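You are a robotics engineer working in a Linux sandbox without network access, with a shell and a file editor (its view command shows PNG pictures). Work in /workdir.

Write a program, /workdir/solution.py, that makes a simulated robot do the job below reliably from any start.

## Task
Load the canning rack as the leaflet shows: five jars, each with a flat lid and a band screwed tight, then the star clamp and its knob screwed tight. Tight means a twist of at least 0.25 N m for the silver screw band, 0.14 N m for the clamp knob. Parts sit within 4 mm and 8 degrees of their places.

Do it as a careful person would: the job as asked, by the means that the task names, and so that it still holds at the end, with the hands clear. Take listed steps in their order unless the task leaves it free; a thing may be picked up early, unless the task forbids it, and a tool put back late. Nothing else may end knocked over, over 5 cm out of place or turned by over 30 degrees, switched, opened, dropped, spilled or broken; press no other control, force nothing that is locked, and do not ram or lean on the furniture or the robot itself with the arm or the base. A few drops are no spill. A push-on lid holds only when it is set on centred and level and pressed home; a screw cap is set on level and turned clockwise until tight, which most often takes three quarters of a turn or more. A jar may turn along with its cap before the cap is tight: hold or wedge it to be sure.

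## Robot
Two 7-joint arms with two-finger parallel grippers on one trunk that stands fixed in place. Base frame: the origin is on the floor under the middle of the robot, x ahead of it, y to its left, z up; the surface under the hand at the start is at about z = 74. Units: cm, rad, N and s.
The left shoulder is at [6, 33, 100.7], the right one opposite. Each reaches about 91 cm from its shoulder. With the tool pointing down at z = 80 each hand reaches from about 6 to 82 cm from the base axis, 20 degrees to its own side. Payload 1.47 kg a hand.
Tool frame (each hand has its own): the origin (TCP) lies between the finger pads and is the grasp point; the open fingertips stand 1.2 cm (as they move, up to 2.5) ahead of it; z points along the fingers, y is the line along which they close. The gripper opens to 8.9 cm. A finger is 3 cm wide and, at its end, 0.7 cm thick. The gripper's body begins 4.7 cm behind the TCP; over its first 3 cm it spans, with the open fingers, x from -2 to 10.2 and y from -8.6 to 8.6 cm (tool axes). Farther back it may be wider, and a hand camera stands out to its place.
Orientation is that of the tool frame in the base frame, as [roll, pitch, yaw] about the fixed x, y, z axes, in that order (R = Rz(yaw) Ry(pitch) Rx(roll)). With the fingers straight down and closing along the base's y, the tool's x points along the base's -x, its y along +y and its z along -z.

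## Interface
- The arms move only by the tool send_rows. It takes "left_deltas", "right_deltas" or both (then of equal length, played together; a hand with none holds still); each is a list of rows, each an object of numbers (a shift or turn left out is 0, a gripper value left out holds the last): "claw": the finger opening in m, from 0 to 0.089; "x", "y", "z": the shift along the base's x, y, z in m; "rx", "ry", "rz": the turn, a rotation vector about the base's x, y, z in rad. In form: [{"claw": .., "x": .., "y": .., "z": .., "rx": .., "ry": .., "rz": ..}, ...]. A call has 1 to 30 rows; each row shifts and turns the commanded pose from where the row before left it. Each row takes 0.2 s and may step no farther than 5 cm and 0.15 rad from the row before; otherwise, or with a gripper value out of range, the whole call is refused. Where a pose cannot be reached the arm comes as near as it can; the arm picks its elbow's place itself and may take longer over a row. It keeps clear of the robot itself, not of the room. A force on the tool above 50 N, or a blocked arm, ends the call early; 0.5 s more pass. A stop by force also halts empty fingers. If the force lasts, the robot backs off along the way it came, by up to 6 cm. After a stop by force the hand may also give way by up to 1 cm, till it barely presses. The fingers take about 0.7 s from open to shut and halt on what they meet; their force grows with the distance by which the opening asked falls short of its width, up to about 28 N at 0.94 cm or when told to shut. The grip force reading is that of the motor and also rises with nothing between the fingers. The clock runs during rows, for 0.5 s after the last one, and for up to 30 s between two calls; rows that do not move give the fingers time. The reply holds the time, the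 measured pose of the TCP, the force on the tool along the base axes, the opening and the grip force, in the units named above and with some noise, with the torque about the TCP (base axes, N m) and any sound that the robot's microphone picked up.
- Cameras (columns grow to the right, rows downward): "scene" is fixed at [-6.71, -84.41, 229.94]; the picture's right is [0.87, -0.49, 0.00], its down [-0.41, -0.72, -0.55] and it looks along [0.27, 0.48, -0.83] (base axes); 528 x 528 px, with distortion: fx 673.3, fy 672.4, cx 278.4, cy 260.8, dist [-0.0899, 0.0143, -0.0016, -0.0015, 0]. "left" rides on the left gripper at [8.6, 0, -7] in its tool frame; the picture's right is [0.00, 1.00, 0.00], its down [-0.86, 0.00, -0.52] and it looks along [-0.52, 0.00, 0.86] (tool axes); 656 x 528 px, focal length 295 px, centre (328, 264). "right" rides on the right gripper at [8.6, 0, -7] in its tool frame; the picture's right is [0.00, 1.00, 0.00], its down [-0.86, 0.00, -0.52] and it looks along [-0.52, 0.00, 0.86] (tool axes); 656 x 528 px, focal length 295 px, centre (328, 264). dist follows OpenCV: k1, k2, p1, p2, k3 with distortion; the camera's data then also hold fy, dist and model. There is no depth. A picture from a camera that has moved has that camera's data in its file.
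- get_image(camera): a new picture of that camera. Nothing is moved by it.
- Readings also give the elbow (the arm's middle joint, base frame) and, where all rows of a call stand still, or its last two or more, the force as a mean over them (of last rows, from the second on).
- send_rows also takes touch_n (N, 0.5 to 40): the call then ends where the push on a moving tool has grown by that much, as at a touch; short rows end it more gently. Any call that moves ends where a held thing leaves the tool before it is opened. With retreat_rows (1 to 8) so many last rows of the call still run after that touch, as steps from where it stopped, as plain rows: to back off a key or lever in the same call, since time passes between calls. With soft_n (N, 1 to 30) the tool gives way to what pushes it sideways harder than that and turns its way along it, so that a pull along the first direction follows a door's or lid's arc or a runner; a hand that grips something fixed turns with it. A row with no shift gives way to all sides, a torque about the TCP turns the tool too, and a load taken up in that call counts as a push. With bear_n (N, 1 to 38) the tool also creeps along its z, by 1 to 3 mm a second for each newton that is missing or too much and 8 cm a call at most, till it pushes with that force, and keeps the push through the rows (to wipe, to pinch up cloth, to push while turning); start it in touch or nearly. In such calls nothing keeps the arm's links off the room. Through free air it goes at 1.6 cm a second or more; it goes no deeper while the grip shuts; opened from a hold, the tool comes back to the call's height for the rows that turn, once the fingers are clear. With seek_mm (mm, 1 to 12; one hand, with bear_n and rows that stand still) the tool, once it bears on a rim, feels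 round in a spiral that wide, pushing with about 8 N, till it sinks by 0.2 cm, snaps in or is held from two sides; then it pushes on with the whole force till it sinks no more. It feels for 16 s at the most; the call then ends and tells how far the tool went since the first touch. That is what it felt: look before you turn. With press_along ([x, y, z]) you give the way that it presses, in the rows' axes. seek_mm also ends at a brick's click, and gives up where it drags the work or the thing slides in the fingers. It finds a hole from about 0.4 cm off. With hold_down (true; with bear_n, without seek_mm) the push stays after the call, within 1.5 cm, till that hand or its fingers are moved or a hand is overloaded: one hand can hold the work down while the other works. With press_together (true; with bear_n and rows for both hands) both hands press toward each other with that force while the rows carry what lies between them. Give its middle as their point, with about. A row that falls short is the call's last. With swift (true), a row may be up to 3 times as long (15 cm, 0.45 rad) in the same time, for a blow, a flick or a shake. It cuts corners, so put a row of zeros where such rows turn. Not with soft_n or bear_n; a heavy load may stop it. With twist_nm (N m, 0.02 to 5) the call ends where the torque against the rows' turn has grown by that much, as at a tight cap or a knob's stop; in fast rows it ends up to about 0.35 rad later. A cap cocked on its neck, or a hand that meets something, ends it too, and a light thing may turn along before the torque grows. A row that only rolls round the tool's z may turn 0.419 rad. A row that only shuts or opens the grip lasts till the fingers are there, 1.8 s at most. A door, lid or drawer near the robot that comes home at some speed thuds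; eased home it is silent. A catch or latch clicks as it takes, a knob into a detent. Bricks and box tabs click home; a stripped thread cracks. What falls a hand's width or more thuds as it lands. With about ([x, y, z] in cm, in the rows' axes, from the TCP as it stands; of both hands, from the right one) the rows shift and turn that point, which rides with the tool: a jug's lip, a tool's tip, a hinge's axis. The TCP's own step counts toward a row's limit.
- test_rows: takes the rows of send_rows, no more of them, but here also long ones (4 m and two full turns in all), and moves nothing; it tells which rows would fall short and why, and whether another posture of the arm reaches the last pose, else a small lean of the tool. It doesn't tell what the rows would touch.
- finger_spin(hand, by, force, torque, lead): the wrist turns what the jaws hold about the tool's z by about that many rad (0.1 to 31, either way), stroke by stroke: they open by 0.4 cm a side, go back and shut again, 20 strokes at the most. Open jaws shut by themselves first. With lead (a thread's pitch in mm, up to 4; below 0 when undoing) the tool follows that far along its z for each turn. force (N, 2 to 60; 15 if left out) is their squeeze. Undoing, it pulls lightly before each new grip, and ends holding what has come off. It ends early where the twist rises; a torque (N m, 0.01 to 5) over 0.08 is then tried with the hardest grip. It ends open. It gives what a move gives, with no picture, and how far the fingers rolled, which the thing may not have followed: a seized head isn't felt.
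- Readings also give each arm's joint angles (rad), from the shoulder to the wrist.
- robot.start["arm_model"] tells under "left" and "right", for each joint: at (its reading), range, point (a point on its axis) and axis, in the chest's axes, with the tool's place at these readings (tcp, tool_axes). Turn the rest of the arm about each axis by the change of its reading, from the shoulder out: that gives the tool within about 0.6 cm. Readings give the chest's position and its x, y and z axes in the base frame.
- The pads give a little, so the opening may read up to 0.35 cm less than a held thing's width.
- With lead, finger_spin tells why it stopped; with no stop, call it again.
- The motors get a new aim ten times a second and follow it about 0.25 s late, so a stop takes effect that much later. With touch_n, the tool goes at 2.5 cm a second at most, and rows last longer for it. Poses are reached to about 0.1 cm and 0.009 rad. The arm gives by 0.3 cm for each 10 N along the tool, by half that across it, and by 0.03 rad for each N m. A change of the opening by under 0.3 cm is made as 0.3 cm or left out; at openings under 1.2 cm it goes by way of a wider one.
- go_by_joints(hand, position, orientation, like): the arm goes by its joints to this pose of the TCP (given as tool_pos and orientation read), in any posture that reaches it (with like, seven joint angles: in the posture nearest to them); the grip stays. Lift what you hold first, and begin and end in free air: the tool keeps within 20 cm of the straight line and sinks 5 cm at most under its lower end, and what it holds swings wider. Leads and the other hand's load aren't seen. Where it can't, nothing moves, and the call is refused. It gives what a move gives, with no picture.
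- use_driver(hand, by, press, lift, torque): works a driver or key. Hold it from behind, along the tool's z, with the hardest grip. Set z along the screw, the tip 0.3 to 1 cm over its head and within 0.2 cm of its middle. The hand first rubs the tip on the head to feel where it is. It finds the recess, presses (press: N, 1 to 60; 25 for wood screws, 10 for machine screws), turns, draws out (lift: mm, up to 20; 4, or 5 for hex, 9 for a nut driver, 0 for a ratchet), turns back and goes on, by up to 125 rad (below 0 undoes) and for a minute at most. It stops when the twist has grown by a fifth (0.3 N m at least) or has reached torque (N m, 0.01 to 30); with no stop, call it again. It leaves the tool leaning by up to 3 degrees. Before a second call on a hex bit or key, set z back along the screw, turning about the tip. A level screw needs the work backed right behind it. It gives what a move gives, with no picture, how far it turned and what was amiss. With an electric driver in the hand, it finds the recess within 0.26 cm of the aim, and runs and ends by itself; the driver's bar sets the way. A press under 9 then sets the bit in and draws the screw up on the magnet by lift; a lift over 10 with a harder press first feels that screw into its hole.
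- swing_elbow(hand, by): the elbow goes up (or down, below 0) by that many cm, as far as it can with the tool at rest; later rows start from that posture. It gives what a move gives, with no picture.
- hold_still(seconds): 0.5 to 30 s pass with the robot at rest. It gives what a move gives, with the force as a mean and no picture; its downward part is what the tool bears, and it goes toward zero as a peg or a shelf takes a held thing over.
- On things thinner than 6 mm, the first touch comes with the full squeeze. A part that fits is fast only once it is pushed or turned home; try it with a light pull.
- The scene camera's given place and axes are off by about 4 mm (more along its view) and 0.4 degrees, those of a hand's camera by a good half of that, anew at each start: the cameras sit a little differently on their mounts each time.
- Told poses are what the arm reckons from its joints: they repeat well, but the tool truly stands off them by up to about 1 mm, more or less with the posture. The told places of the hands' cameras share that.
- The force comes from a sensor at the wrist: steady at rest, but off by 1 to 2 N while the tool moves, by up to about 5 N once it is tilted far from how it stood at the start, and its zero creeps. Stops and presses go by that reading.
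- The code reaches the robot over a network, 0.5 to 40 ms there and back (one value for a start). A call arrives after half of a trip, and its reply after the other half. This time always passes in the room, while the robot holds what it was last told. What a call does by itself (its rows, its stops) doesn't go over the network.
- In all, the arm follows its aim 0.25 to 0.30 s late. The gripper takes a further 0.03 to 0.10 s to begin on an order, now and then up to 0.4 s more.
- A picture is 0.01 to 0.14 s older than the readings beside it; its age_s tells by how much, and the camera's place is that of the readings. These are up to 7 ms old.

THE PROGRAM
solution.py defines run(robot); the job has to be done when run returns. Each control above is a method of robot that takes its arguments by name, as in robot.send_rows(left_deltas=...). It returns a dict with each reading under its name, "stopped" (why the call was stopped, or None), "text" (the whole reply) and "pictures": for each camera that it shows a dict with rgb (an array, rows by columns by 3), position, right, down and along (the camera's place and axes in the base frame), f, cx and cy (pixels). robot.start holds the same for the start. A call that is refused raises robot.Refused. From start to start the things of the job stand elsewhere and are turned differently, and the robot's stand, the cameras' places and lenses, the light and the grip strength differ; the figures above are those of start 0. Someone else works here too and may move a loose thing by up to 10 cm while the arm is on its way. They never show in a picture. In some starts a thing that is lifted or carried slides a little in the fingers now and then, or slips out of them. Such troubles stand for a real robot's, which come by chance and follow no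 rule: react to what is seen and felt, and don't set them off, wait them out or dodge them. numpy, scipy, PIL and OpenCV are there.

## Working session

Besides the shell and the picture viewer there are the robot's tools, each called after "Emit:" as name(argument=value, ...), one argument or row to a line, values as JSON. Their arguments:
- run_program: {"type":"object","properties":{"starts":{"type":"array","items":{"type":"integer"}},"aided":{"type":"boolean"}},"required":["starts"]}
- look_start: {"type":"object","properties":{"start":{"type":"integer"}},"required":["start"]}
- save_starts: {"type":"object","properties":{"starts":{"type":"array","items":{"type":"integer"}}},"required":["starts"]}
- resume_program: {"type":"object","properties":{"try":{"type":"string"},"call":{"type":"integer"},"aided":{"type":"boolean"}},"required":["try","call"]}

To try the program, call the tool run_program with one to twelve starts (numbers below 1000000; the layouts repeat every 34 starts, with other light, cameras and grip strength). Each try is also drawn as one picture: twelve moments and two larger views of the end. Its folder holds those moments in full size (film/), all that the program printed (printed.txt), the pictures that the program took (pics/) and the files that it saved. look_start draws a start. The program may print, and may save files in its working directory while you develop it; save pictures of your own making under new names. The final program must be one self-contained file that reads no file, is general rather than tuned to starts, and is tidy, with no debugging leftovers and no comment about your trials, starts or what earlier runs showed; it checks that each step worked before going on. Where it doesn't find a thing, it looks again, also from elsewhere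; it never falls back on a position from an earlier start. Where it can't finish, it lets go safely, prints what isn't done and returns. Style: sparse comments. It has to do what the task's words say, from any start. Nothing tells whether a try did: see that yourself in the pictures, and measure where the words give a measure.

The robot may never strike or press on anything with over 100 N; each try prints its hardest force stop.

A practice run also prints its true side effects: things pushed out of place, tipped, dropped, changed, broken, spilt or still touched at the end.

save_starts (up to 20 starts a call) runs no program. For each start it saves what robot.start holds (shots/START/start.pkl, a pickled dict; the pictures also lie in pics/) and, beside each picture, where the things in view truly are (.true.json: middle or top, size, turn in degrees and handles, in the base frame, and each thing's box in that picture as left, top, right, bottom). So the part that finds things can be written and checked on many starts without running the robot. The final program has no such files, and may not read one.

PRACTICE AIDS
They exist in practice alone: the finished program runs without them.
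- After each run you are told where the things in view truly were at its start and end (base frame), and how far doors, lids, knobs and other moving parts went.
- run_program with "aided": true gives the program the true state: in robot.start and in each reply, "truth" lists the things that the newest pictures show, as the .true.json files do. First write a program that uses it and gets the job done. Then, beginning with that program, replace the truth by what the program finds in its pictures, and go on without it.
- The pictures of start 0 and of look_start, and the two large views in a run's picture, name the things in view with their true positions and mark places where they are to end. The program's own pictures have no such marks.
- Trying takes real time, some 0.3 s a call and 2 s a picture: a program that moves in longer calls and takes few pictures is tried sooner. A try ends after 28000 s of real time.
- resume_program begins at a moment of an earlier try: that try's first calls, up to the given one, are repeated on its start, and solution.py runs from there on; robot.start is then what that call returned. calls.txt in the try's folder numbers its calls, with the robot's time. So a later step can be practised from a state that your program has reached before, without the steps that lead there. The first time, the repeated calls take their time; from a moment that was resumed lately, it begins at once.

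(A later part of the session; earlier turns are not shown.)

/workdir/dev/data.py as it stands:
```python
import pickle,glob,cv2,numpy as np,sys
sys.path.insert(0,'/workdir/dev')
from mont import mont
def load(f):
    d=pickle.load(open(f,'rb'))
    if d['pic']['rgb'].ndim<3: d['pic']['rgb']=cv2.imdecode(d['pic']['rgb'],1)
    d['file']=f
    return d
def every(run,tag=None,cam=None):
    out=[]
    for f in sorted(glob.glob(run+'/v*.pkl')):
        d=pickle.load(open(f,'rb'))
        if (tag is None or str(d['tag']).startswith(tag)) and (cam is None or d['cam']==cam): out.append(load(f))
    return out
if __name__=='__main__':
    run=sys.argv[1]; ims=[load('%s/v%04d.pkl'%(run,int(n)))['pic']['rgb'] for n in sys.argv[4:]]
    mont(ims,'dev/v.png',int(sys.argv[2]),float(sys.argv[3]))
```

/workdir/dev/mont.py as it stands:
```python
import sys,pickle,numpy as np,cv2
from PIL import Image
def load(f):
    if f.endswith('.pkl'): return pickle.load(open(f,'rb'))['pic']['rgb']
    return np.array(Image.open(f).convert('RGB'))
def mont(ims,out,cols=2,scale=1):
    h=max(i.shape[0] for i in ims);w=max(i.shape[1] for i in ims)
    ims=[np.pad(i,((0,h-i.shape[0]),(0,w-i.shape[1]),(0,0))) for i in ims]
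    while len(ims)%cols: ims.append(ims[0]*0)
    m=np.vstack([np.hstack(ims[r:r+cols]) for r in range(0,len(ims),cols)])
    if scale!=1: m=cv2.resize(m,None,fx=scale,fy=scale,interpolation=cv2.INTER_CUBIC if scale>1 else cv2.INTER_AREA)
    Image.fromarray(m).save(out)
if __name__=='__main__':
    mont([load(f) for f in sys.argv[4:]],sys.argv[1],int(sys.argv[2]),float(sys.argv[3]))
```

```bash
cd /workdir && sed -n '430,575p' runs/036_start382/log.txt | grep -v "^  measure" | sed -e 's/J \[.*\] //' | cut -c1-210; python dev/data.py runs/036_start400 2 1 551 555
```

```text
263 l t496 n7  p [58.14, -12.38, 78.64] o [3.14, -0.15, -0.714] F [0.2, 0.4, 0.1] Tz 0.0 g 6.89 0.2 j7 0.267 
264 PIC left hover band
265 l t497 n5 {'touch_n': 4.0} p [58.23, -12.44, 76.57] o [3.14, -0.15, -0.714] F [0.4, 0.3, 0.1] Tz 0.0 g 6.89 0.2 j7 0.272 
266 l t499 n1  p [58.21, -12.44, 76.55] o [3.14, -0.15, -0.714] F [0.4, 0.3, 0.1] Tz 0.0 g 5.48 21.7 j7 0.272 
      held band [-0.22 -0.09  1.74] tilt 0 yaw 6.0 [58.3, -12.4, 74.8]
267 l t500 n6  p [58.22, -12.45, 80.56] o [3.14, -0.15, -0.714] F [0.1, 0.1, -0.2] Tz 0.0 g 5.48 21.8 j7 0.257 
      held band [-0.24 -0.09  1.74] tilt 0 yaw 6.0 [58.3, -12.4, 78.8]
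268 l t506 n25  p [73.88, 22.6, 79.5] o [-3.136, -0.15, -0.407] F [0.1, 0.2, -0.2] Tz 0.0 g 5.48 22.0 j7 -0.07 
      held band [-0.29 -0.09  1.78] tilt 0 yaw 24.0 [73.9, 22.7, 77.7]
269 l t514 n12 {'touch_n': 5} p [75.01, 9.63, 86.35] o [3.14, -0.148, -0.325] F [0.2, 0.5, -0.5] Tz -0.01 g 5.48 22.4 j7 0.15 
      held band [-0.2  -0.1   1.74] tilt 0 yaw 28.0 [75.1, 9.7, 84.6]
270 l t518 n19 {'touch_n': 3.0} p [75.05, 9.68, 83.67] o [3.142, -0.15, -0.325] F [0.2, 0.2, 0.5] Tz -0.01 g 5.48 22.0 j7 0.161 stopped in row 17 (left hand): the force on the tool changed by as much as was ask
      held band [-0.26 -0.13  1.75] tilt 0 yaw 28.0 [75.1, 9.8, 81.9]
lower band [0.   0.02 0.02] [0.2 0.2 0.5]
271 l t518 n1  p [75.05, 9.68, 83.66] o [3.142, -0.15, -0.325] F [0.2, 0.5, 0.0] Tz -0.01 g 6.4 0.1 j7 0.161 
272 l t521 n10  p [75.03, 9.64, 83.63] o [3.14, -0.152, 0.679] F [0.4, 0.3, -0.2] Tz -0.01 g 6.45 0.1 j7 1.136 
273 l t522 n1  p [75.01, 9.63, 83.64] o [3.14, -0.15, 0.679] F [0.1, 0.5, -0.2] Tz -0.01 g 5.57 26.7 j7 1.138 
      held band [-0.09 -0.08  1.75] tilt 0 yaw 28.0 [75.1, 9.8, 81.9]
274 l t524 n3  p [74.97, 9.63, 83.63] o [3.136, -0.154, 0.679] F [1.2, 0.1, 4.9] Tz -0.02 g 5.57 26.5 j7 1.14 
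      held band [-0.06 -0.06  1.74] tilt 0 yaw 28.0 [75.1, 9.8, 81.9]
275 l t530 n16 {'twist_nm': 0.08} p [75.03, 9.76, 83.53] o [-3.138, -0.158, -1.007] F [0.2, 1.3, 0.2] Tz -0.01 g 5.57 26.7 j7 -0.564 stopped in row 15 (left hand): the torque grew by the amount asked; the comma
      held band [-0.27 -0.07  1.71] tilt 0 yaw -68.0 [75.1, 9.8, 81.8]
stroke [75.03  9.76 83.53] 1.68 [0.2 1.3 0.2] [ 0.    0.11 -0.01] stopped in row 15 (left hand): the torque grew by the amount asked; the commanded pose is now the measured one
276 l t531 n3  p [75.02, 9.76, 83.53] o [-3.136, -0.16, -1.009] F [0.7, 0.8, -0.2] Tz 0.0 g 5.57 26.8 j7 -0.565 
      held band [-0.27 -0.08  1.71] tilt 0 yaw -68.0 [75.1, 9.8, 81.8]
277 l t532 n1  p [75.02, 9.76, 83.53] o [-3.136, -0.16, -1.009] F [0.4, 0.2, -0.1] Tz 0.0 g 6.45 0.0 j7 -0.565 
278 l t534 n5  p [75.01, 9.71, 83.52] o [-3.142, -0.155, -1.325] F [0.4, 0.4, -0.2] Tz 0.01 g 6.45 0.0 j7 -0.902 
279 l t535 n1  p [75.05, 9.74, 83.57] o [-3.141, -0.155, -1.323] F [0.9, 0.4, 0.2] Tz 0.01 g 5.52 26.7 j7 -0.902 
      held lid [-0.41 -0.09  1.73] tilt 0 yaw -19.0 [75.1, 9.9, 81.8]
280 l t536 n3  p [75.05, 9.74, 83.57] o [-3.14, -0.157, -1.323] F [0.7, 1.0, 5.8] Tz -0.02 g 5.52 27.2 j7 -0.902 
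      held lid [-0.42 -0.08  1.73] tilt 0 yaw -19.0 [75.1, 9.9, 81.8]
281 l t540 n16 {'twist_nm': 0.5} p [75.04, 9.6, 83.66] o [3.138, -0.155, 0.669] F [-0.8, 0.3, 4.0] Tz -0.03 g 5.52 26.3 j7 1.108 
      held band [-0.16 -0.05  1.76] tilt 0 yaw 46.0 [75.1, 9.7, 81.9]
stroke [75.04  9.6  83.66] -0.31 [-0.8  0.3  4. ] [-0.15  0.07 -0.03] None
282 l t541 n3  p [75.03, 9.63, 83.66] o [3.142, -0.155, 0.669] F [-0.4, 0.2, 2.1] Tz -0.02 g 5.52 26.9 j7 1.108 
      held band [-0.11 -0.09  1.76] tilt 0 yaw 46.0 [75.1, 9.8, 81.9]
283 l t542 n3  p [75.01, 9.63, 83.7] o [-3.14, -0.155, 0.669] F [0.4, 0.1, -0.3] Tz -0.01 g 5.52 26.8 j7 1.107 
      held band [-0.09 -0.07  1.71] tilt 0 yaw 46.0 [75.1, 9.8, 82.0]
Trouble: the band binds on its thread
284 l t543 n1  p [75.02, 9.63, 83.75] o [-3.14, -0.155, 0.669] F [0.3, 0.2, -0.4] Tz -0.01 g 5.52 27.0 j7 1.107 
      held band [-0.1  -0.08  1.76] tilt 0 yaw 46.0 [75.1, 9.8, 82.0]
285 l t544 n1  p [75.02, 9.64, 83.74] o [-3.14, -0.155, 0.678] F [0.3, 0.5, 0.0] Tz -0.01 g 6.93 0.1 j7 1.115 
286 l t546 n5  p [74.99, 9.54, 90.03] o [-3.141, -0.155, 0.678] F [0.2, 0.7, -0.1] Tz -0.02 g 6.93 0.0 j7 1.082 
287 r t546 n1  p [34.99, -50.05, 102.97] o [-3.137, 0.007, -0.529] F [0.9, 0.0, 0.6] Tz 0.0 g 5.76 0.0 j7 0.119 
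288 r t548 n2  p [34.99, -50.05, 102.96] o [-3.137, 0.007, -0.529] F [0.9, 0.0, 0.7] Tz 0.0 g 5.76 0.0 j7 0.119 
== band 0
289 l t550 n12  p [63.61, 9.2, 93.99] o [3.14, -0.15, -0.396] F [0.3, 0.5, -0.1] Tz -0.01 g 6.93 0.1 j7 0.124 
290 PIC left rack
291 l t551 n1  p [63.61, 9.2, 93.99] o [3.14, -0.15, -0.396] F [0.3, 0.4, -0.1] Tz -0.01 g 6.64 0.1 j7 0.124 
292 l t553 n5  p [68.26, 12.01, 90.46] o [-3.138, -0.149, -0.324] F [0.2, 0.4, 0.1] Tz -0.01 g 6.64 0.0 j7 0.141 
293 PIC left confirm band
294 l t554 n5  p [74.95, 9.58, 86.06] o [3.134, -0.148, -0.325] F [0.5, 0.5, -0.2] Tz -0.01 g 6.64 0.0 j7 0.113 
295 l t556 n5 {'touch_n': 4.0} p [74.92, 9.64, 83.66] o [-3.135, -0.15, -0.326] F [0.5, 0.4, 0.2] Tz 0.0 g 6.64 0.0 j7 0.126 
296 l t557 n1  p [74.91, 9.64, 83.65] o [-3.135, -0.15, -0.326] F [0.4, 0.5, 0.1] Tz 0.0 g 6.31 0.0 j7 0.126 
297 l t560 n12  p [74.94, 9.69, 83.63] o [3.134, -0.199, 0.869] F [0.3, 0.5, -0.1] Tz -0.02 g 6.31 0.1 j7 1.307 
298 l t562 n1  p [74.96, 9.64, 83.63] o [-3.141, -0.202, 0.867] F [0.9, 0.2, 0.0] Tz -0.02 g 5.48 27.0 j7 1.307 
      held band [-0.2  -0.07  1.72] tilt 1 yaw 47.0 [75.0, 9.8, 81.9]
299 l t563 n3  p [74.93, 9.65, 83.63] o [3.136, -0.204, 0.868] F [1.5, 0.1, 4.9] Tz -0.03 g 5.48 27.6 j7 1.309 
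      held band [-0.19 -0.05  1.73] tilt 1 yaw 47.0 [75.0, 9.8, 81.9]
300 l t568 n20 {'twist_nm': 0.08} p [75.0, 9.59, 83.56] o [-3.14, -0.206, -0.536] F [1.3, 0.6, 0.2] Tz -0.02 g 5.43 26.9 j7 -0.079 stopped in row 14 (left hand): the torque grew by the amount asked; the command
      held lid [-0.41 -0.09  1.71] tilt 0 yaw -9.0 [75.0, 9.7, 81.8]
stroke [75.    9.59 83.56] 1.41 [1.3 0.6 0.2] [-0.06 -0.01 -0.02] stopped in row 14 (left hand): the torque grew by the amount asked; the commanded pose is now the measured one
301 l t569 n3  p [75.0, 9.59, 83.56] o [-3.141, -0.206, -0.537] F [0.9, 0.3, 0.1] Tz -0.02 g 5.43 26.1 j7 -0.079 
      held lid [-0.42 -0.09  1.71] tilt 0 yaw -9.0 [75.0, 9.7, 81.8]
302 l t570 n1  p [75.0, 9.59, 83.56] o [-3.141, -0.206, -0.537] F [0.4, 0.7, 0.1] Tz -0.01 g 6.36 0.1 j7 -0.079 
303 l t573 n10  p [74.96, 9.68, 83.51] o [-3.14, -0.2, -1.529] F [0.3, 0.7, 0.0] Tz 0.01 g 6.36 0.0 j7 -1.14 
304 l t574 n1  p [74.96, 9.72, 83.56] o [-3.138, -0.199, -1.529] F [0.7, 0.9, 0.0] Tz 0.02 g 5.48 26.5 j7 -1.138 
      held lid [-0.33 -0.03  1.73] tilt 0 yaw -9.0 [75.0, 9.7, 81.8]
305 l t576 n3  p [74.95, 9.72, 83.56] o [-3.136, -0.201, -1.529] F [1.2, 1.4, 5.4] Tz 0.0 g 5.48 27.3 j7 -1.136 
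      held lid [-0.33 -0.04  1.73] tilt 0 yaw -9.0 [75.0, 9.7, 81.8]
306 l t580 n20 {'twist_nm': 0.5} p [74.95, 9.54, 83.65] o [3.136, -0.204, 0.869] F [2.0, -0.7, 2.5] Tz -0.03 g 5.48 26.2 j7 1.318 
      held band [-0.07 -0.06  1.77] tilt 0 yaw 104.0 [75.1, 9.8, 81.9]
stroke [74.95  9.54 83.65] -0.99 [ 2.  -0.7  2.5] [-0.18 -0.01 -0.03] None
307 l t581 n3  p [74.96, 9.59, 83.66] o [3.136, -0.197, 0.869] F [1.9, -1.1, 1.9] Tz -0.03 g 5.48 26.4 j7 1.312 
      held lid [-0.1  -0.04  1.77] tilt 1 yaw -4.0 [75.1, 9.8, 81.9]
308 l t582 n3  p [74.99, 9.52, 83.7] o [3.14, -0.197, 0.869] F [0.8, 0.3, -0.2] Tz -0.02 g 5.48 26.3 j7 1.311 
      held band [-0.13 -0.03  1.71] tilt 0 yaw 104.0 [75.1, 9.7, 82.0]
Trouble: the band binds on its thread
309 l t583 n1  p [74.99, 9.51, 83.75] o [3.14, -0.197, 0.869] F [0.4, 0.5, -0.2] Tz -0.01 g 5.48 26.2 j7 1.311 
      held band [-0.13 -0.04  1.76] tilt 0 yaw 104.0 [75.1, 9.7, 82.0]
310 l t584 n1  p [74.99, 9.5, 83.75] o [3.14, -0.197, 0.869] F [0.5, 0.6, 0.0] Tz -0.01 g 6.93 0.0 j7 1.311 
311 l t586 n5  p [74.92, 9.67, 90.03] o [3.138, -0.197, 0.869] F [0.4, 0.8, -0.3] Tz -0.02 g 6.93 0.1 j7 1.272 
312 r t587 n1  p [34.99, -50.05, 102.96] o [-3.137, 0.007, -0.529] F [0.7, -0.3, 0.5] Tz 0.0 g 5.76 0.0 j7 0.119 
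313 r t588 n2  p [34.99, -50.05, 102.96] o [-3.137, 0.007, -0.529] F [0.6, -0.1, 0.6] Tz 0.0 g 5.76 0.1 j7 0.119 
== band 0
314 l t591 n13  p [62.88, 9.43, 94.04] o [-3.14, -0.201, -0.387] F [0.4, 0.7, 0.0] Tz -0.02 g 6.93 0.1 j7 0.054 
315 PIC left rack
316 l t592 n1  p [62.88, 9.43, 94.03] o [-3.14, -0.201, -0.387] F [0.3, 0.8, 0.0] Tz -0.02 g 6.6 0.1 j7 0.054 
317 l t593 n5  p [68.37, 11.86, 90.54] o [-3.14, -0.204, -0.33] F [0.5, 0.7, 0.0] Tz -0.02 g 6.6 0.1 j7 0.047 
318 PIC left confirm band
319 l t595 n5  p [75.06, 9.63, 86.15] o [-3.14, -0.197, -0.33] F [0.2, 0.9, 0.0] Tz -0.02 g 6.6 0.1 j7 0.042 
320 l t597 n6 {'touch_n': 4.0} p [75.02, 9.64, 83.56] o [-3.14, -0.197, -0.321] F [0.0, 0.7, 0.0] Tz -0.01 g 6.6 0.0 j7 0.054 
321 l t598 n1  p [74.99, 9.68, 83.6] o [3.14, -0.201, -0.321] F [0.3, 0.8, 0.0] Tz -0.02 g 6.31 0.0 j7 0.051 
322 l t601 n10  p [75.04, 9.55, 83.62] o [3.138, -0.146, 0.675] F [0.4, 0.6, -0.1] Tz -0.01 g 6.31 0.1 j7 1.04 
323 l t602 n1  p [75.04, 9.54, 83.63] o [3.138, -0.146, 0.674] F [0.3, 0.6, -0.2] Tz -0.01 g 5.57 26.7 j7 1.038 
      held band [-0.03 -0.03  1.74] tilt 0 yaw 104.0 [75.2, 9.7, 81.9]
324 l t603 n3  p [75.04, 9.53, 83.62] o [3.138, -0.154, 0.673] F [1.2, 0.4, 4.8] Tz -0.01 g 5.57 26.7 j7 1.042 
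      held band [-0.04 -0.04  1.73] tilt 0 yaw 104.0 [75.2, 9.7, 81.9]
325 l t610 n16 {'twist_nm': 0.08} p [75.11, 9.63, 83.52] o [-3.135, -0.153, -1.323] F [1.5, 0.1, 6.1] Tz 0.04 g 5.57 26.2 j7 -0.972 
      held lid [-0.31 -0.09  1.69] tilt 0 yaw -6.0 [75.2, 9.7, 81.8]
stroke [75.11  9.63 83.52] 2.0 [1.5 0.1 6.1] [-0.22  0.13  0.04] None
326 l t611 n3  p [75.14, 9.62, 83.52] o [-3.138, -0.148, -1.325] F [0.9, 0.3, 0.3] Tz 0.02 g 5.57 27.0 j7 -0.974 
      held lid [-0.32 -0.07  1.69] tilt 0 yaw -6.0 [75.2, 9.7, 81.8]
327 l t612 n1  p [75.04, 9.57, 83.5] o [-3.138, -0.148, -1.325] F [0.4, 0.6, -0.2] Tz 0.0 g 6.45 0.0 j7 -0.972 
328 l t616 n18  p [75.18, 9.59, 83.41] o [3.138, -0.15, 0.674] F [0.3, 0.7, -0.3] Tz -0.02 g 6.45 0.2 j7 1.038 
329 l t617 n1  p [75.19, 9.6, 83.44] o [3.138, -0.15, 0.674] F [0.3, 0.6, 0.0] Tz -0.02 g 5.48 26.9 j7 1.038 
      held lid [-0.18 -0.08  1.63] tilt 0 yaw -6.0 [75.2, 9.7, 81.8]
330 l t618 n3  p [75.15, 9.61, 83.45] o [3.132, -0.153, 0.675] F [1.6, 0.2, 5.0] Tz -0.01 g 5.48 26.6 j7 1.038 
      held lid [-0.16 -0.05  1.64] tilt 0 yaw -6.0 [75.2, 9.7, 81.8]
331 l t625 n16 {'twist_nm': 0.08} p [75.1, 9.5, 83.33] o [3.14, -0.156, -1.323] F [2.1, -1.7, 4.9] Tz 0.05 g 5.48 26.6 j7 -0.976 
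      held lid [-0.33 -0.03  1.5 ] tilt 0 yaw -9.0 [75.1, 9.6, 81.8]
stroke [75.1   9.5  83.33] 3.99 [ 2.1 -1.7  4.9] [-0.24  0.1   0.05] None
332 l t626 n3  p [75.15, 9.49, 83.34] o [3.135, -0.152, -1.325] F [-1.5, 0.0, 2.6] Tz -0.03 g 5.48 27.0 j7 -0.979 
      held lid [-0.33 -0.09  1.51] tilt 0 yaw -9.0 [75.2, 9.6, 81.8]
333 l t627 n3  p [75.16, 9.43, 83.35] o [3.136, -0.146, -1.323] F [0.2, 1.1, -0.1] Tz 0.01 g 5.48 26.5 j7 -0.974 
      held lid [-0.38 -0.09  1.51] tilt 0 yaw -9.0 [75.2, 9.6, 81.8]
334 l t628 n1  p [75.16, 9.36, 83.51] o [3.14, -0.152, -1.323] F [0.5, 0.6, -0.2] Tz 0.0 g 6.4 0.0 j7 -0.976 
335 l t632 n18  p [75.06, 9.67, 83.38] o [3.136, -0.152, 0.672] F [0.4, 0.8, -0.2] Tz -0.02 g 6.4 0.0 j7 1.035 
336 l t634 n1  p [75.04, 9.6, 83.44] o [3.136, -0.152, 0.672] F [0.8, 0.0, 2.2] Tz -0.02 g 5.52 27.1 j7 1.035 
      held lid [-0.2  -0.11  1.53] tilt 1 yaw -9.0 [75.0, 9.7, 81.9]
337 l t635 n3  p [75.02, 9.61, 83.45] o [3.134, -0.152, 0.672] F [0.9, -0.6, 5.6] Tz -0.01 g 5.52 27.1 j7 1.035 
      held lid [-0.19 -0.09  1.54] tilt 1 yaw -9.0 [75.0, 9.7, 81.9]
338 l t641 n16 {'twist_nm': 0.08} p [75.0, 9.58, 83.31] o [-3.14, -0.155, -1.325] F [-1.0, 0.0, 5.7] Tz 0.03 g 5.52 26.8 j7 -0.977 
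      held lid [-0.44 -0.05  1.46] tilt 0 yaw -13.0 [75.0, 9.8, 81.8]
stroke [75.    9.58 83.31] 5.99 [-1.   0.   5.7] [-0.03  0.06  0.03] None
339 l t642 n3  p [75.03, 9.53, 83.33] o [3.14, -0.15, -1.323] F [0.8, 1.4, -0.1] Tz 0.0 g 5.52 26.5 j7 -0.976 
      held lid [-0.37 -0.11  1.49] tilt 0 yaw -13.0 [75.1, 9.7, 81.8]
340 l t643 n1  p [75.03, 9.51, 83.42] o [3.14, -0.152, -1.325] F [0.3, 0.7, 0.0] Tz 0.01 g 6.45 0.0 j7 -0.977 
341 l t647 n18  p [75.07, 9.66, 83.2] o [3.14, -0.148, 0.67] F [0.3, 0.7, -0.2] Tz -0.02 g 6.45 0.0 j7 1.033 
342 l t649 n1  p [75.09, 9.64, 83.21] o [3.14, -0.148, 0.67] F [0.7, 0.6, -0.2] Tz -0.01 g 5.52 26.4 j7 1.031 
      held lid [-0.24 -0.11  1.39] tilt 0 yaw -13.0 [75.0, 9.7, 81.8]
343 l t650 n3  p [75.08, 9.65, 83.21] o [3.138, -0.15, 0.67] F [0.1, 0.2, 4.9] Tz 0.0 g 5.52 27.0 j7 1.031 
      held lid [-0.24 -0.09  1.39] tilt 0 yaw -13.0 [75.0, 9.7, 81.8]
344 l t652 n16 {'twist_nm': 0.08} p [75.14, 9.67, 83.16] o [3.14, -0.152, -0.131] F [0.7, 1.8, 0.7] Tz 0.0 g 5.52 26.0 j7 0.234 stopped in row 8 (left hand): the torque grew by the amount asked; the commanded p
      held lid [-0.26 -0.13  1.34] tilt 0 yaw -14.0 [75.1, 9.8, 81.8]
stroke [75.14  9.67 83.16] 6.8 [0.7 1.8 0.7] [-0.09  0.03  0.  ] stopped in row 8 (left hand): the torque grew by the amount asked; the commanded pose is now the measured one
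345 l t654 n3  p [75.19, 9.68, 83.16] o [3.138, -0.152, -0.132] F [0.4, 1.0, -0.5] Tz -0.02 g 5.52 26.4 j7 0.23 
      held lid [-0.31 -0.11  1.33] tilt 0 yaw -15.0 [75.1, 9.8, 81.8]
346 l t656 n1  p [75.19, 9.66, 83.21] o [3.138, -0.152, -0.132] F [0.4, 0.8, -0.2] Tz -0.01 g 6.4 0.0 j7 0.23 
347 l t658 n8  p [75.04, 9.63, 83.17] o [3.141, -0.15, -0.829] F [0.3, 0.7, -0.1] Tz -0.01 g 6.4 0.0 j7 -0.475 
```

View /workdir/dev/v.png

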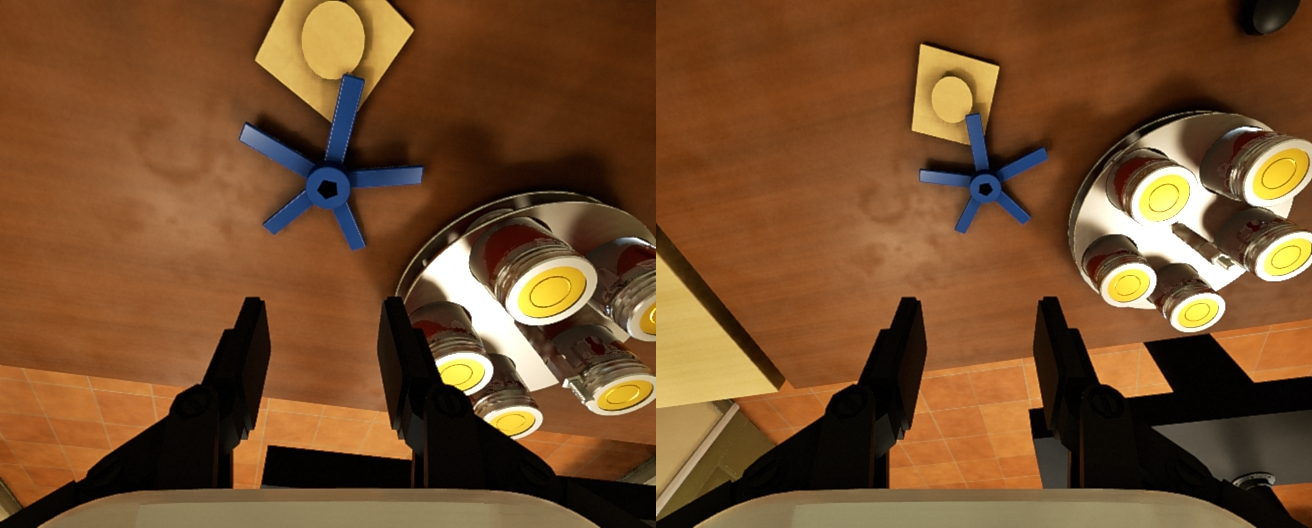

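```bash
cd /workdir && cat src/b2_find.py; ls dev; cat build.sh
```

```text
@dataclass(eq=False)
class Kind:
    """A part's shape, look and grip; heights count from its underside."""
    name: str
    radius: float
    height: float
    tint: object  # the layer in which it stands out
    patch: tuple  # height, inner and outer radius of the tinted patch, radius clear of it
    layer: str  # the layer in which its outline is fitted
    outline: np.ndarray
    wall: float = 0.0  # how much lower the outline runs on the side that faces the camera
    rests: tuple = (TABLE,)  # heights at which it may be found
    seat: float = TABLE  # height at which it meets the rack
    width: float = 0.0
    tips: float = 0.0  # height of the fingertips in the grip
    max_lean: float = 0.45
    pitch: float = 0.0
    turns: float = 0.0  # angle from the thread's start to its stop


@dataclass(eq=False)
class Part:
    kind: Kind
    pos: np.ndarray
    yaw: float = 0.0
    tried: tuple = ()  # yaws of the hand at which it could not be taken

    @property
    def disc(self):
        return (*self.pos[:2], self.kind.radius, self.pos[2] + self.kind.height)

    def failures(self, yaw):
        return sum(abs(wrap(yaw - old, np.pi)) < 0.7 for old in self.tried)


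ARM_SIDES = edge((2.2, -0.69, 0.3), (6.4, -0.69, 0.3), 10), edge((6.4, 0.69, 0.3), (2.2, 0.69, 0.3), 10)
HOLE = ring(3.06, 2.65)
RACK = Kind("rack", 11.0, 3.1, (-1, 0, 1), (3.1, 0, 10.5, 12.0), "colour", ring(11.0, 3.1, count=150))
JAR = Kind("jar", 2.9, 7.2, (1, -1, 0), (6.3, 0, 1.8, 3.2), "shade", ring(2.33, 6.45),
           seat=74.7, width=5.8, tips=3.1)
LID = Kind("lid", 2.4, 0.5, (0, 1, -1), (0.5, 0, 2.1, 2.7), "colour", ring(2.41, 0.45),
           rests=(75.8, TABLE), seat=81.6, width=4.8, tips=-0.8, max_lean=0.3)
BAND = Kind("band", 2.8, 1.5, (0, 0, 1), (1.5, 2.05, 2.6, 3.1), "shade", ring(1.99, 1.5),
            seat=81.1, width=5.5, tips=0.3, max_lean=0.2, pitch=0.38, turns=6.4)
STAR = Kind("star", 7.0, 1.6, (-1, 0, 1), (1.0, 0.8, 1.8, 7.5), "blueness", fivefold(*ARM_SIDES),
            rests=(76.2, TABLE), seat=82.25, width=3.3, tips=0.55)
KNOB = Kind("knob", 1.7, 2.6, "blueness", (1.2, 0, 1.5, 2.2), "blueness", ring(1.65, 1.8),
            wall=1.0, seat=84.75, width=3.36, tips=0.4, pitch=0.15, turns=38.0)
CELL = 0.25


def floor_grid(centre, half, cell=CELL):
    steps = np.arange(-half, half + cell, cell)
    return centre + np.stack(np.meshgrid(steps, steps, [0], indexing="ij"), -1)[:, :, 0]


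def steepness(view, points):
    away = view.eye - points
    return away[..., 2] / np.linalg.norm(away, axis=-1)


def ring_mean(image, seen, inner, outer):
    count = int(outer / CELL)
    radii = np.hypot(*np.mgrid[-count:count + 1, -count:count + 1]) * CELL
    kernel = ((radii >= inner) & (radii <= outer)).astype(np.float32)
    total, share = (cv2.filter2D(np.float32(a), -1, kernel / kernel.sum(), borderType=cv2.BORDER_CONSTANT)
                    for a in (image * seen, seen))
    return np.where(share > 0.5, total / np.maximum(share, 0.1), np.nan)


def contrast_plan(views, kind, grid):
    """How strongly the kind's tinted patch stands out at each place of the grid."""
    _, inner, outer, beyond = kind.patch
    total, weight = 0.0, 1e-3
    for view in views:
        image, seen = view.sample(kind.tint, grid)
        around = ring_mean(image, seen, beyond, beyond + 0.7)
        if kind is BAND:
            around = np.maximum(around, ring_mean(image, seen, 0, 1.5))
        contrast = ring_mean(image, seen, inner, outer) - around
        trust = np.isfinite(contrast) * np.maximum(steepness(view, grid) - 0.4, 0) ** 2
        total, weight = total + trust * np.fmax(contrast, 0) ** 2, weight + trust
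    return np.sqrt(total / weight)


def peak(score, grid):
    return grid[np.unravel_index(score.argmax(), score.shape)]


def star_yaw(view, pos):
    angles = np.linspace(0, 2 * np.pi, 180, endpoint=False)
    values, seen = view.sample(STAR.tint, pos + np.arange(3, 6, 0.5)[:, None, None] * heading(angles))
    return np.angle(np.sum(seen * (values > 0.5) * np.exp(5j * angles))) / 5


def measure(view, part, reach=0.6):
    """Fit the part's outline near its place."""
    kind, outline = part.kind, part.kind.outline.copy()
    outline[:, 2] -= kind.wall * (np.sum((view.eye - part.pos - outline[:, :3]) * outline[:, 3:], axis=1) > 0)
    found = fit(view, kind.layer, outline, part.pos, part.yaw, reach, 0.06 * (kind is STAR))
    if reach != 0.9: print("  measure", kind.name, found.pos.round(2), (found.pos - part.pos)[:2].round(2), "yaw %.3f sup %.2f scale %.3f" % (found.yaw, found.support, found.growth))  # dev
    return found


def recognise(view, part):
    """The place of a part on the rack, if the picture shows it there."""
    def tint(weights, radius, height):
        return np.median(view.sample(weights, part.pos + ring(radius, height)[None, :, :3])[0])

    if part.kind is KNOB:  # dark and grey where the star's blue hub was
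        dark = tint((0, 0, 1), 1.15, 0.0) < np.log(np.median(view.rgb[..., 2])) + 0.5
        return part.pos if dark and tint(STAR.tint, 1.15, 0.0) < 0.4 else None
    if part.kind is LID:  # it may lie well off the jar's middle
        grid = floor_grid(part.pos + LID.height * UP, 6)
        score = contrast_plan([view], LID, grid) * (np.linalg.norm(grid - part.pos, axis=2) < 2.4)
        part = Part(LID, at(peak(score, grid), part.pos[2]))
    found = measure(view, part)
    if part.kind in (JAR, LID):
        seen = found.support > 0.35 and tint(part.kind.tint, 1.4, part.kind.patch[0]) > 0.7
    else:
        seen = found.support > 0.7
    return found.pos if seen else None


def search(views, kind, centre, half, count, taken=()):
    """Up to count parts of a kind at the centre's height: tinted patches with the right outline."""
    grid = floor_grid(centre + kind.patch[0] * UP, half + kind.patch[3])
    score = contrast_plan(views, kind, grid)

    def clear(pos, radius):
        score[np.linalg.norm(grid[..., :2] - pos[:2], axis=2) < radius] = 0

    for disc in taken:
        clear(disc, disc[2] + 0.5)
    found = []
    for _ in range(20 + 4 * count):
        if score.max() < 0.25 or len(found) == count:
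            break
        part = Part(kind, at(peak(score, grid), centre[2]))
        top = score.max()  # dev
        clear(part.pos, 1.5 if kind.radius < 5 else 5)
        rim = part.pos + kind.outline[None, :, :3]
        for view in sorted(views, key=lambda v: -v.sample("shade", rim)[1].mean() * steepness(v, part.pos))[:3]:
            part.yaw = star_yaw(view, part.pos) if kind is STAR else 0.0
            shape = measure(view, part, 0.9)
            STAT.append((kind.name, part.pos[:2].round(1), round(top, 2), round(shape.support, 2), round(shape.growth, 2)))  # dev
            new = all(apart(shape.pos, disc) > disc[2] for disc in taken)
            if new and shape.support > (0.45 if kind is RACK else 0.8):
                found.append(Part(kind, shape.pos, shape.yaw))
                taken = [*taken, found[-1].disc]
                clear(shape.pos, 1.8 * kind.radius)
                break
    return found


STAT = []  # dev
def find_leaflet(views, rack):
    """Points along the foot of the leaflet, the large pale patch behind the rack."""
    grid = floor_grid(at(rack.pos, TABLE), 50)
    distance = np.linalg.norm(grid - rack.pos, axis=2)
    total, weight = 0.0, 1e-3
    for view in views:
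        image, seen = view.sample(RACK.tint, grid)
        trust = seen * np.maximum(steepness(view, grid) - 0.5, 0) ** 2
        total, weight = total + trust * image, weight + trust
    plan = total / weight
    pale = plan > np.median(plan[distance < 10]) - 0.35
    pale &= (weight > 0.01) & (distance > 12.5) & (grid[..., 0] > rack.pos[0] + 5)
    pale = cv2.morphologyEx(np.uint8(pale), cv2.MORPH_OPEN, np.ones((5, 5)))
    count, labels, stats, _ = cv2.connectedComponentsWithStats(pale)
    paper = np.isin(labels, [k for k in range(1, count) if stats[k, cv2.CC_STAT_AREA] * CELL ** 2 > 100])
    return np.array([grid[paper[:, k].argmax(), k] for k in range(0, len(grid), 4) if paper[:, k].any()]).reshape(-1, 3)
base.py
bend.py
calchk.py
crop.py
data.py
e1.py
e10.py
e11.py
e12.py
e2.py
e3.py
e4.py
e5.py
e6.py
e7.py
e8.py
e9.py
ed.py
final_031.py
geo.py
jst.py
kn.py
kn2.py
kn3.py
layouts.py
leaf.png
lg.sh
lib.py
lidchk.py
log.py
mont.py
mounts.pkl
p_a.txt
p_b.txt
plan.py
plan2.txt
rackmv.py
reach.py
rmin.py
scenes0.png
scenes1.png
scenes2.png
slips.py
sup.py
surv.py
surv2.py
t.py
t2.py
top.py
top0.png
top1.png
tr.sh
v.png
v2.png
wst.py
yawchk.py
#!/bin/bash
cd /workdir
if [ "$1" = final ]; then cat src/a_head.py src/b_view.py src/b2_find.py src/c_arm.py src/d_bench.py src/e_job.py | grep -v '# dev$' > solution.py
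else cat src/a_head.py src/b_view.py src/b2_find.py src/c_arm.py src/d_bench.py src/e_job.py dev/log.py $@ > solution.py; fi
python -m py_compile solution.py && wc -l solution.py
```

```bash
cd /workdir && cat src/b_view.py; for f in dev/drop*.py dev/res*.py dev/skip*.py; do [ -f $f ] && echo "## $f" && cat $f; done
```

```text
def ring(radius, z=0.0, centre=(0, 0, 0), count=72):
    """An outline: rows of point and outward normal."""
    out = heading(np.linspace(0, 2 * np.pi, count, endpoint=False))
    return np.hstack([np.add(centre, z * UP) + radius * out, out])


def edge(start, end, count):
    normal = np.cross(np.subtract(end, start), UP)
    return np.hstack([np.linspace(start, end, count), np.tile(normal / np.linalg.norm(normal), (count, 1))])


def fivefold(*outlines):
    one = np.vstack(outlines).reshape(-1, 3)
    return np.vstack([(one @ spin(k * FIFTH * UP).T).reshape(-1, 6) for k in range(5)])


class View:
    """A hand camera's picture, with the hand itself masked out."""

    def __init__(self, picture, mount, gap):
        self.picture = picture
        self.rgb = cv2.GaussianBlur(picture["rgb"].astype(np.float32), (0, 0), 0.7) + 6
        self.free = np.ones(self.rgb.shape[:2], np.float32)
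        self.layers = {}
        self.remount(np.zeros(6))
        tool = self.axes @ CAMERA_AXES.T
        tip = tip_length(gap)
        for side in (-1, 1):
            finger = [(x, side * (gap / 2 + y), tip - back) for x in (-1.5, 1.5)
                      for y, back in ((-0.2, 0), (0.8, 0), (1.7, 4.3), (1.9, 6.5), (-0.2, 6.5))]
            corners = self.project(self.eye + (finger - CAMERA) @ tool.T)
            cv2.fillConvexPoly(self.free, cv2.convexHull(corners.astype(np.int32)), 0)
        self.free[int(picture["cy"] + 0.68 * picture["f"]):] = 0
        self.remount(mount)

    def remount(self, mount):
        told = np.column_stack([self.picture[k] for k in ("right", "down", "along")])
        self.eye = self.picture["position"] + told @ mount[:3]
        self.axes = told @ spin(mount[3:])

    def project(self, points):
        local = (points - self.eye) @ self.axes
        depth = np.maximum(local[..., 2:], 1e-3)
        return local[..., :2] / depth * self.picture["f"] + [self.picture["cx"], self.picture["cy"]]

    def layer(self, name):
        """A named edge feature, or a tint: a weighted sum of the colours' logarithms."""
        if name not in self.layers:
            r, _, b = np.moveaxis(self.rgb, 2, 0)
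            if name == "shade":
                self.layers[name] = -np.sqrt(b)
            elif name == "blueness":
                self.layers[name] = (b - r) / np.sqrt(b + r)
            elif name == "colour":
                self.layers[name] = np.sqrt(self.rgb)
            else:
                self.layers[name] = np.log(self.rgb) @ np.float32(name)
        return self.layers[name]

    def sample(self, name, points):
        """Values of a layer at a table of points, and which of them are in sight."""
        pixels = self.project(points).astype(np.float32)
        values, seen = (cv2.remap(image, pixels, None, cv2.INTER_LINEAR) for image in (self.layer(name), self.free))
        return values, seen > 0.99


@dataclass
class Fit:
    pos: np.ndarray
    yaw: float
    support: float
    growth: float
    edges: np.ndarray


def fit(view, layer, outline, pos, yaw=0.0, reach=0.6, swing=0.0):
    """Slide (and turn by up to swing) a level outline onto the picture's edges."""
    pos, pitch = np.array(pos, float), 0.02
    for _ in range(2):
        arms, normals = (outline.reshape(-1, 2, 3) @ spin(yaw * UP).T).swapaxes(0, 1)
        slopes = np.column_stack([normals[:, :2], np.cross(arms, normals)[:, 2]])
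        span = int((1.5 * reach + swing * abs(slopes[:, 2]).max() + 0.3) / pitch)
        offsets = np.arange(-span, span + 1) * pitch
        values, seen = view.sample(layer, (pos + arms)[:, None] + offsets[:, None] * normals[:, None])
        pixel = np.linalg.norm(pos - view.eye) / view.picture["f"]
        rise = gaussian_filter1d(values, 0.7 * pixel / pitch, axis=1, order=1) * pixel / pitch
        strength = np.linalg.norm(rise, axis=2) if rise.ndim == 3 else np.maximum(-rise, 0)
        strength *= minimum_filter1d(seen, int(5 * pixel / pitch) + 1, axis=1)

        steps = np.arange(-reach, reach + 1e-6, min(0.07, reach / 3))
        turns = np.linspace(-swing, swing, 2 * int(np.ceil(swing / 0.012)) + 1)
        tries = np.stack(np.meshgrid(steps, steps, turns), -1).reshape(-1, 3)
        rays = np.arange(len(outline))
        votes = np.sqrt(strength)[rays, np.rint(tries @ slopes.T / pitch).astype(int) + span]
        change = tries[votes.sum(1).argmax()]

        window = int(2.2 * pixel / pitch)
        near = np.rint(slopes @ change / pitch).astype(int)[:, None] + span + np.arange(-window, window + 1)
        near = np.clip(near, 1, 2 * span - 1)
        best = strength[rays[:, None], near].argmax(1)
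        before, peak, after = (strength[rays, near[rays, best] + k] for k in (-1, 0, 1))
        found = offsets[near[rays, best]] + pitch * (after - before) / np.maximum(4 * peak - 2 * (before + after), 1e-6)
        good = (best > 0) & (best < 2 * window) & (peak > 0.12) & (peak >= np.maximum(before, after))
        if good.sum() < 12:
            return Fit(pos, yaw, 0.0, 0.0, np.zeros((0, 2)))
        # A common offset of all edges is allowed for, as blur and glare widen things.
        terms = np.column_stack([slopes * [1, 1, swing > 0], np.ones(len(rays))])
        change = np.append(change, 0.0)
        for _ in range(6):
            weights = good * np.minimum(peak, 1) / (1 + ((found - terms @ change) / (0.6 * pixel)) ** 2)
            weighted = terms.T * weights
            change = np.linalg.solve(weighted @ terms + np.diag([0.01, 0.01, 0.01, 1]), weighted @ found)
        good &= abs(found - terms @ change) < pixel
        edges = view.project(pos + arms + found[:, None] * normals)[good]
        pos, yaw = pos + [*change[:2], 0], yaw + change[2]
        reach, swing = 0.09, min(swing, 0.012)
    return Fit(pos, yaw, good.mean(), change[3], edges)


def fit_mount(views, edges, centre, radius):
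    """The camera's offset on its mount, from several views of one level circle."""
    def errors(guess):
        out = [guess[:3] / 0.25, guess[3:6] / 0.005, [guess[8] / 0.05]]
        for view, pixels in zip(views, edges):
            view.remount(guess[:6])
            lens = view.picture
            slopes = (pixels - [lens["cx"], lens["cy"]]) / lens["f"]
            rays = np.column_stack([slopes, np.ones(len(slopes))]) @ view.axes.T
            hits = view.eye + rays * (centre[2] - view.eye[2]) / rays[:, 2:]
            out.append((np.linalg.norm(hits[:, :2] - guess[6:8], axis=1) - radius - guess[8]) / 0.1)
        return np.concatenate(out)

    result = least_squares(errors, [0] * 6 + [*centre[:2], 0], x_scale=[1] * 3 + [0.03] * 3 + [1] * 3)
    return result.x[:6], 0.1 * np.sqrt(np.mean(result.fun[7:] ** 2))
```

```bash
cd /workdir && for f in $(grep -l "left the tool\|slipped out" runs/0[23]*/printed.txt); do r=$(dirname $f); echo "$(basename $r): $(grep -c Trouble $f) troubles, $(tail -1 $f | cut -c1-60)"; [ -f $r/log.txt ] && grep -B2 "^[0-9].*left the tool" $r/log.txt | grep -v "^--" | sed -e 's/ o \[.*g / g /' -e 's/j7.*//' | cut -c1-110; done 2>&1 | head -120
```

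```text
024_start73: 9 troubles, Not done: the knob at station 6
53 l t90 n4  p [35.77, 24.94, 81.66] g 5.71 27.9 
      held jar [ 0.04 -0.    2.06] tilt 0 yaw -81.0 [35.8, 24.9, 79.6]
54 l t92 n10  p [37.46, 23.25, 93.34] g left the tool; the commanded pose is now the measured one
024_start78: 9 troubles, Not done: the knob at station 6
  measure rack [55.49 10.   74.  ] [-0.04 -0.04] yaw 0.003 sup 0.61 scale 0.021
  inhand lid [0.16 0.  ] sup 0.51 g -0.01 offset [-0.23  0.01  2.19] twist -0.143
188 r t290 n7  p [57.77, 17.14, 87.42] g left the tool; the commanded pose is now the measured one
024_start82: 6 troubles, Not done: the knob at station 6
168 l t262 n4  p [62.86, -16.88, 80.11] g 4.79 28.0 
      held lid [-0.47 -0.01  2.06] tilt 1 yaw -66.0 [62.9, -16.9, 78.0]
169 l t265 n12  p [55.33, 13.17, 94.0] g left the tool; the commanded pose is now the measured one
027_start77: 3 troubles, The rack is loaded.
95 l t160 n1  p [52.85, 30.11, 79.75] g 5.71 16.6 
      held jar [-0.04  0.04  2.15] tilt 0 yaw -180.0 [52.8, 30.1, 77.6]
96 l t162 n11  p [52.83, 30.1, 84.24] g left the tool; the commanded pose is now the measured one
028_start139: 7 troubles, The rack is loaded.
189 l t328 n5  p [49.99, 2.08, 79.75] g 4.75 17.6 
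      held lid [ 0.08 -0.03  2.15] tilt 0 yaw 44.0 [50.0, 2.0, 77.6]
190 l t329 n22  p [49.08, 12.6, 79.78] g left the tool; the commanded pose is now the measured one
028_start94: 8 troubles, Not done: 2 x jar, 5 x lid, 5 x band, 1 x star, 1 x knob
74 l t142 n3  p [41.45, 33.32, 80.95] g 5.8 16.4 
      held jar [-0.04  0.02  2.15] tilt 1 yaw -19.0 [41.4, 33.3, 78.8]
75 l t145 n10  p [64.04, 31.44, 84.68] g left the tool; the commanded pose is now the measured one
030_start133: 1 troubles, The rack is loaded.
030_start73: 2 troubles, The rack is loaded.
528 l t1024 n5  p [61.25, 41.68, 82.5] g 3.18 14.6 
      held clamp [ 0.19 -0.29  2.3 ] tilt 0 yaw -26.0 [61.4, 42.0, 80.2]
529 l t1025 n12  p [52.55, 33.43, 82.43] g left the tool; the commanded pose is now the measured one
030_start94: 3 troubles, The rack is loaded.
371 l t685 n3  p [45.43, -9.96, 77.73] g 5.48 16.7 
      held band [-0.06 -0.02  1.73] tilt 0 yaw -76.0 [45.4, -9.9, 76.0]
372 l t687 n13  p [55.89, 4.94, 77.84] g left the tool; the commanded pose is now the measured one
031_start220: 3 troubles, The rack is loaded.
031_start226: 2 troubles, The rack is loaded.
035_start73: 1 troubles, The rack is loaded.
408 l t763 n1  p [35.92, -25.94, 76.54] g 5.49 16.5 
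      held band [-0.04  0.    1.74] tilt 0 yaw -11.0 [35.9, -25.9, 74.8]
409 l t764 n3  p [35.93, -25.98, 77.81] g left the tool; the commanded pose is now the measured one
036_start400: 7 troubles, Not done: 1 x star, 1 x knob
511 l t940 n5  p [75.76, 46.78, 82.37] g 3.37 22.0 
      held clamp [0.33 0.06 2.29] tilt 0 yaw -79.0 [76.2, 46.8, 80.1]
512 l t942 n10  p [65.25, 43.45, 85.28] g left the tool; the commanded pose is now the measured one
```

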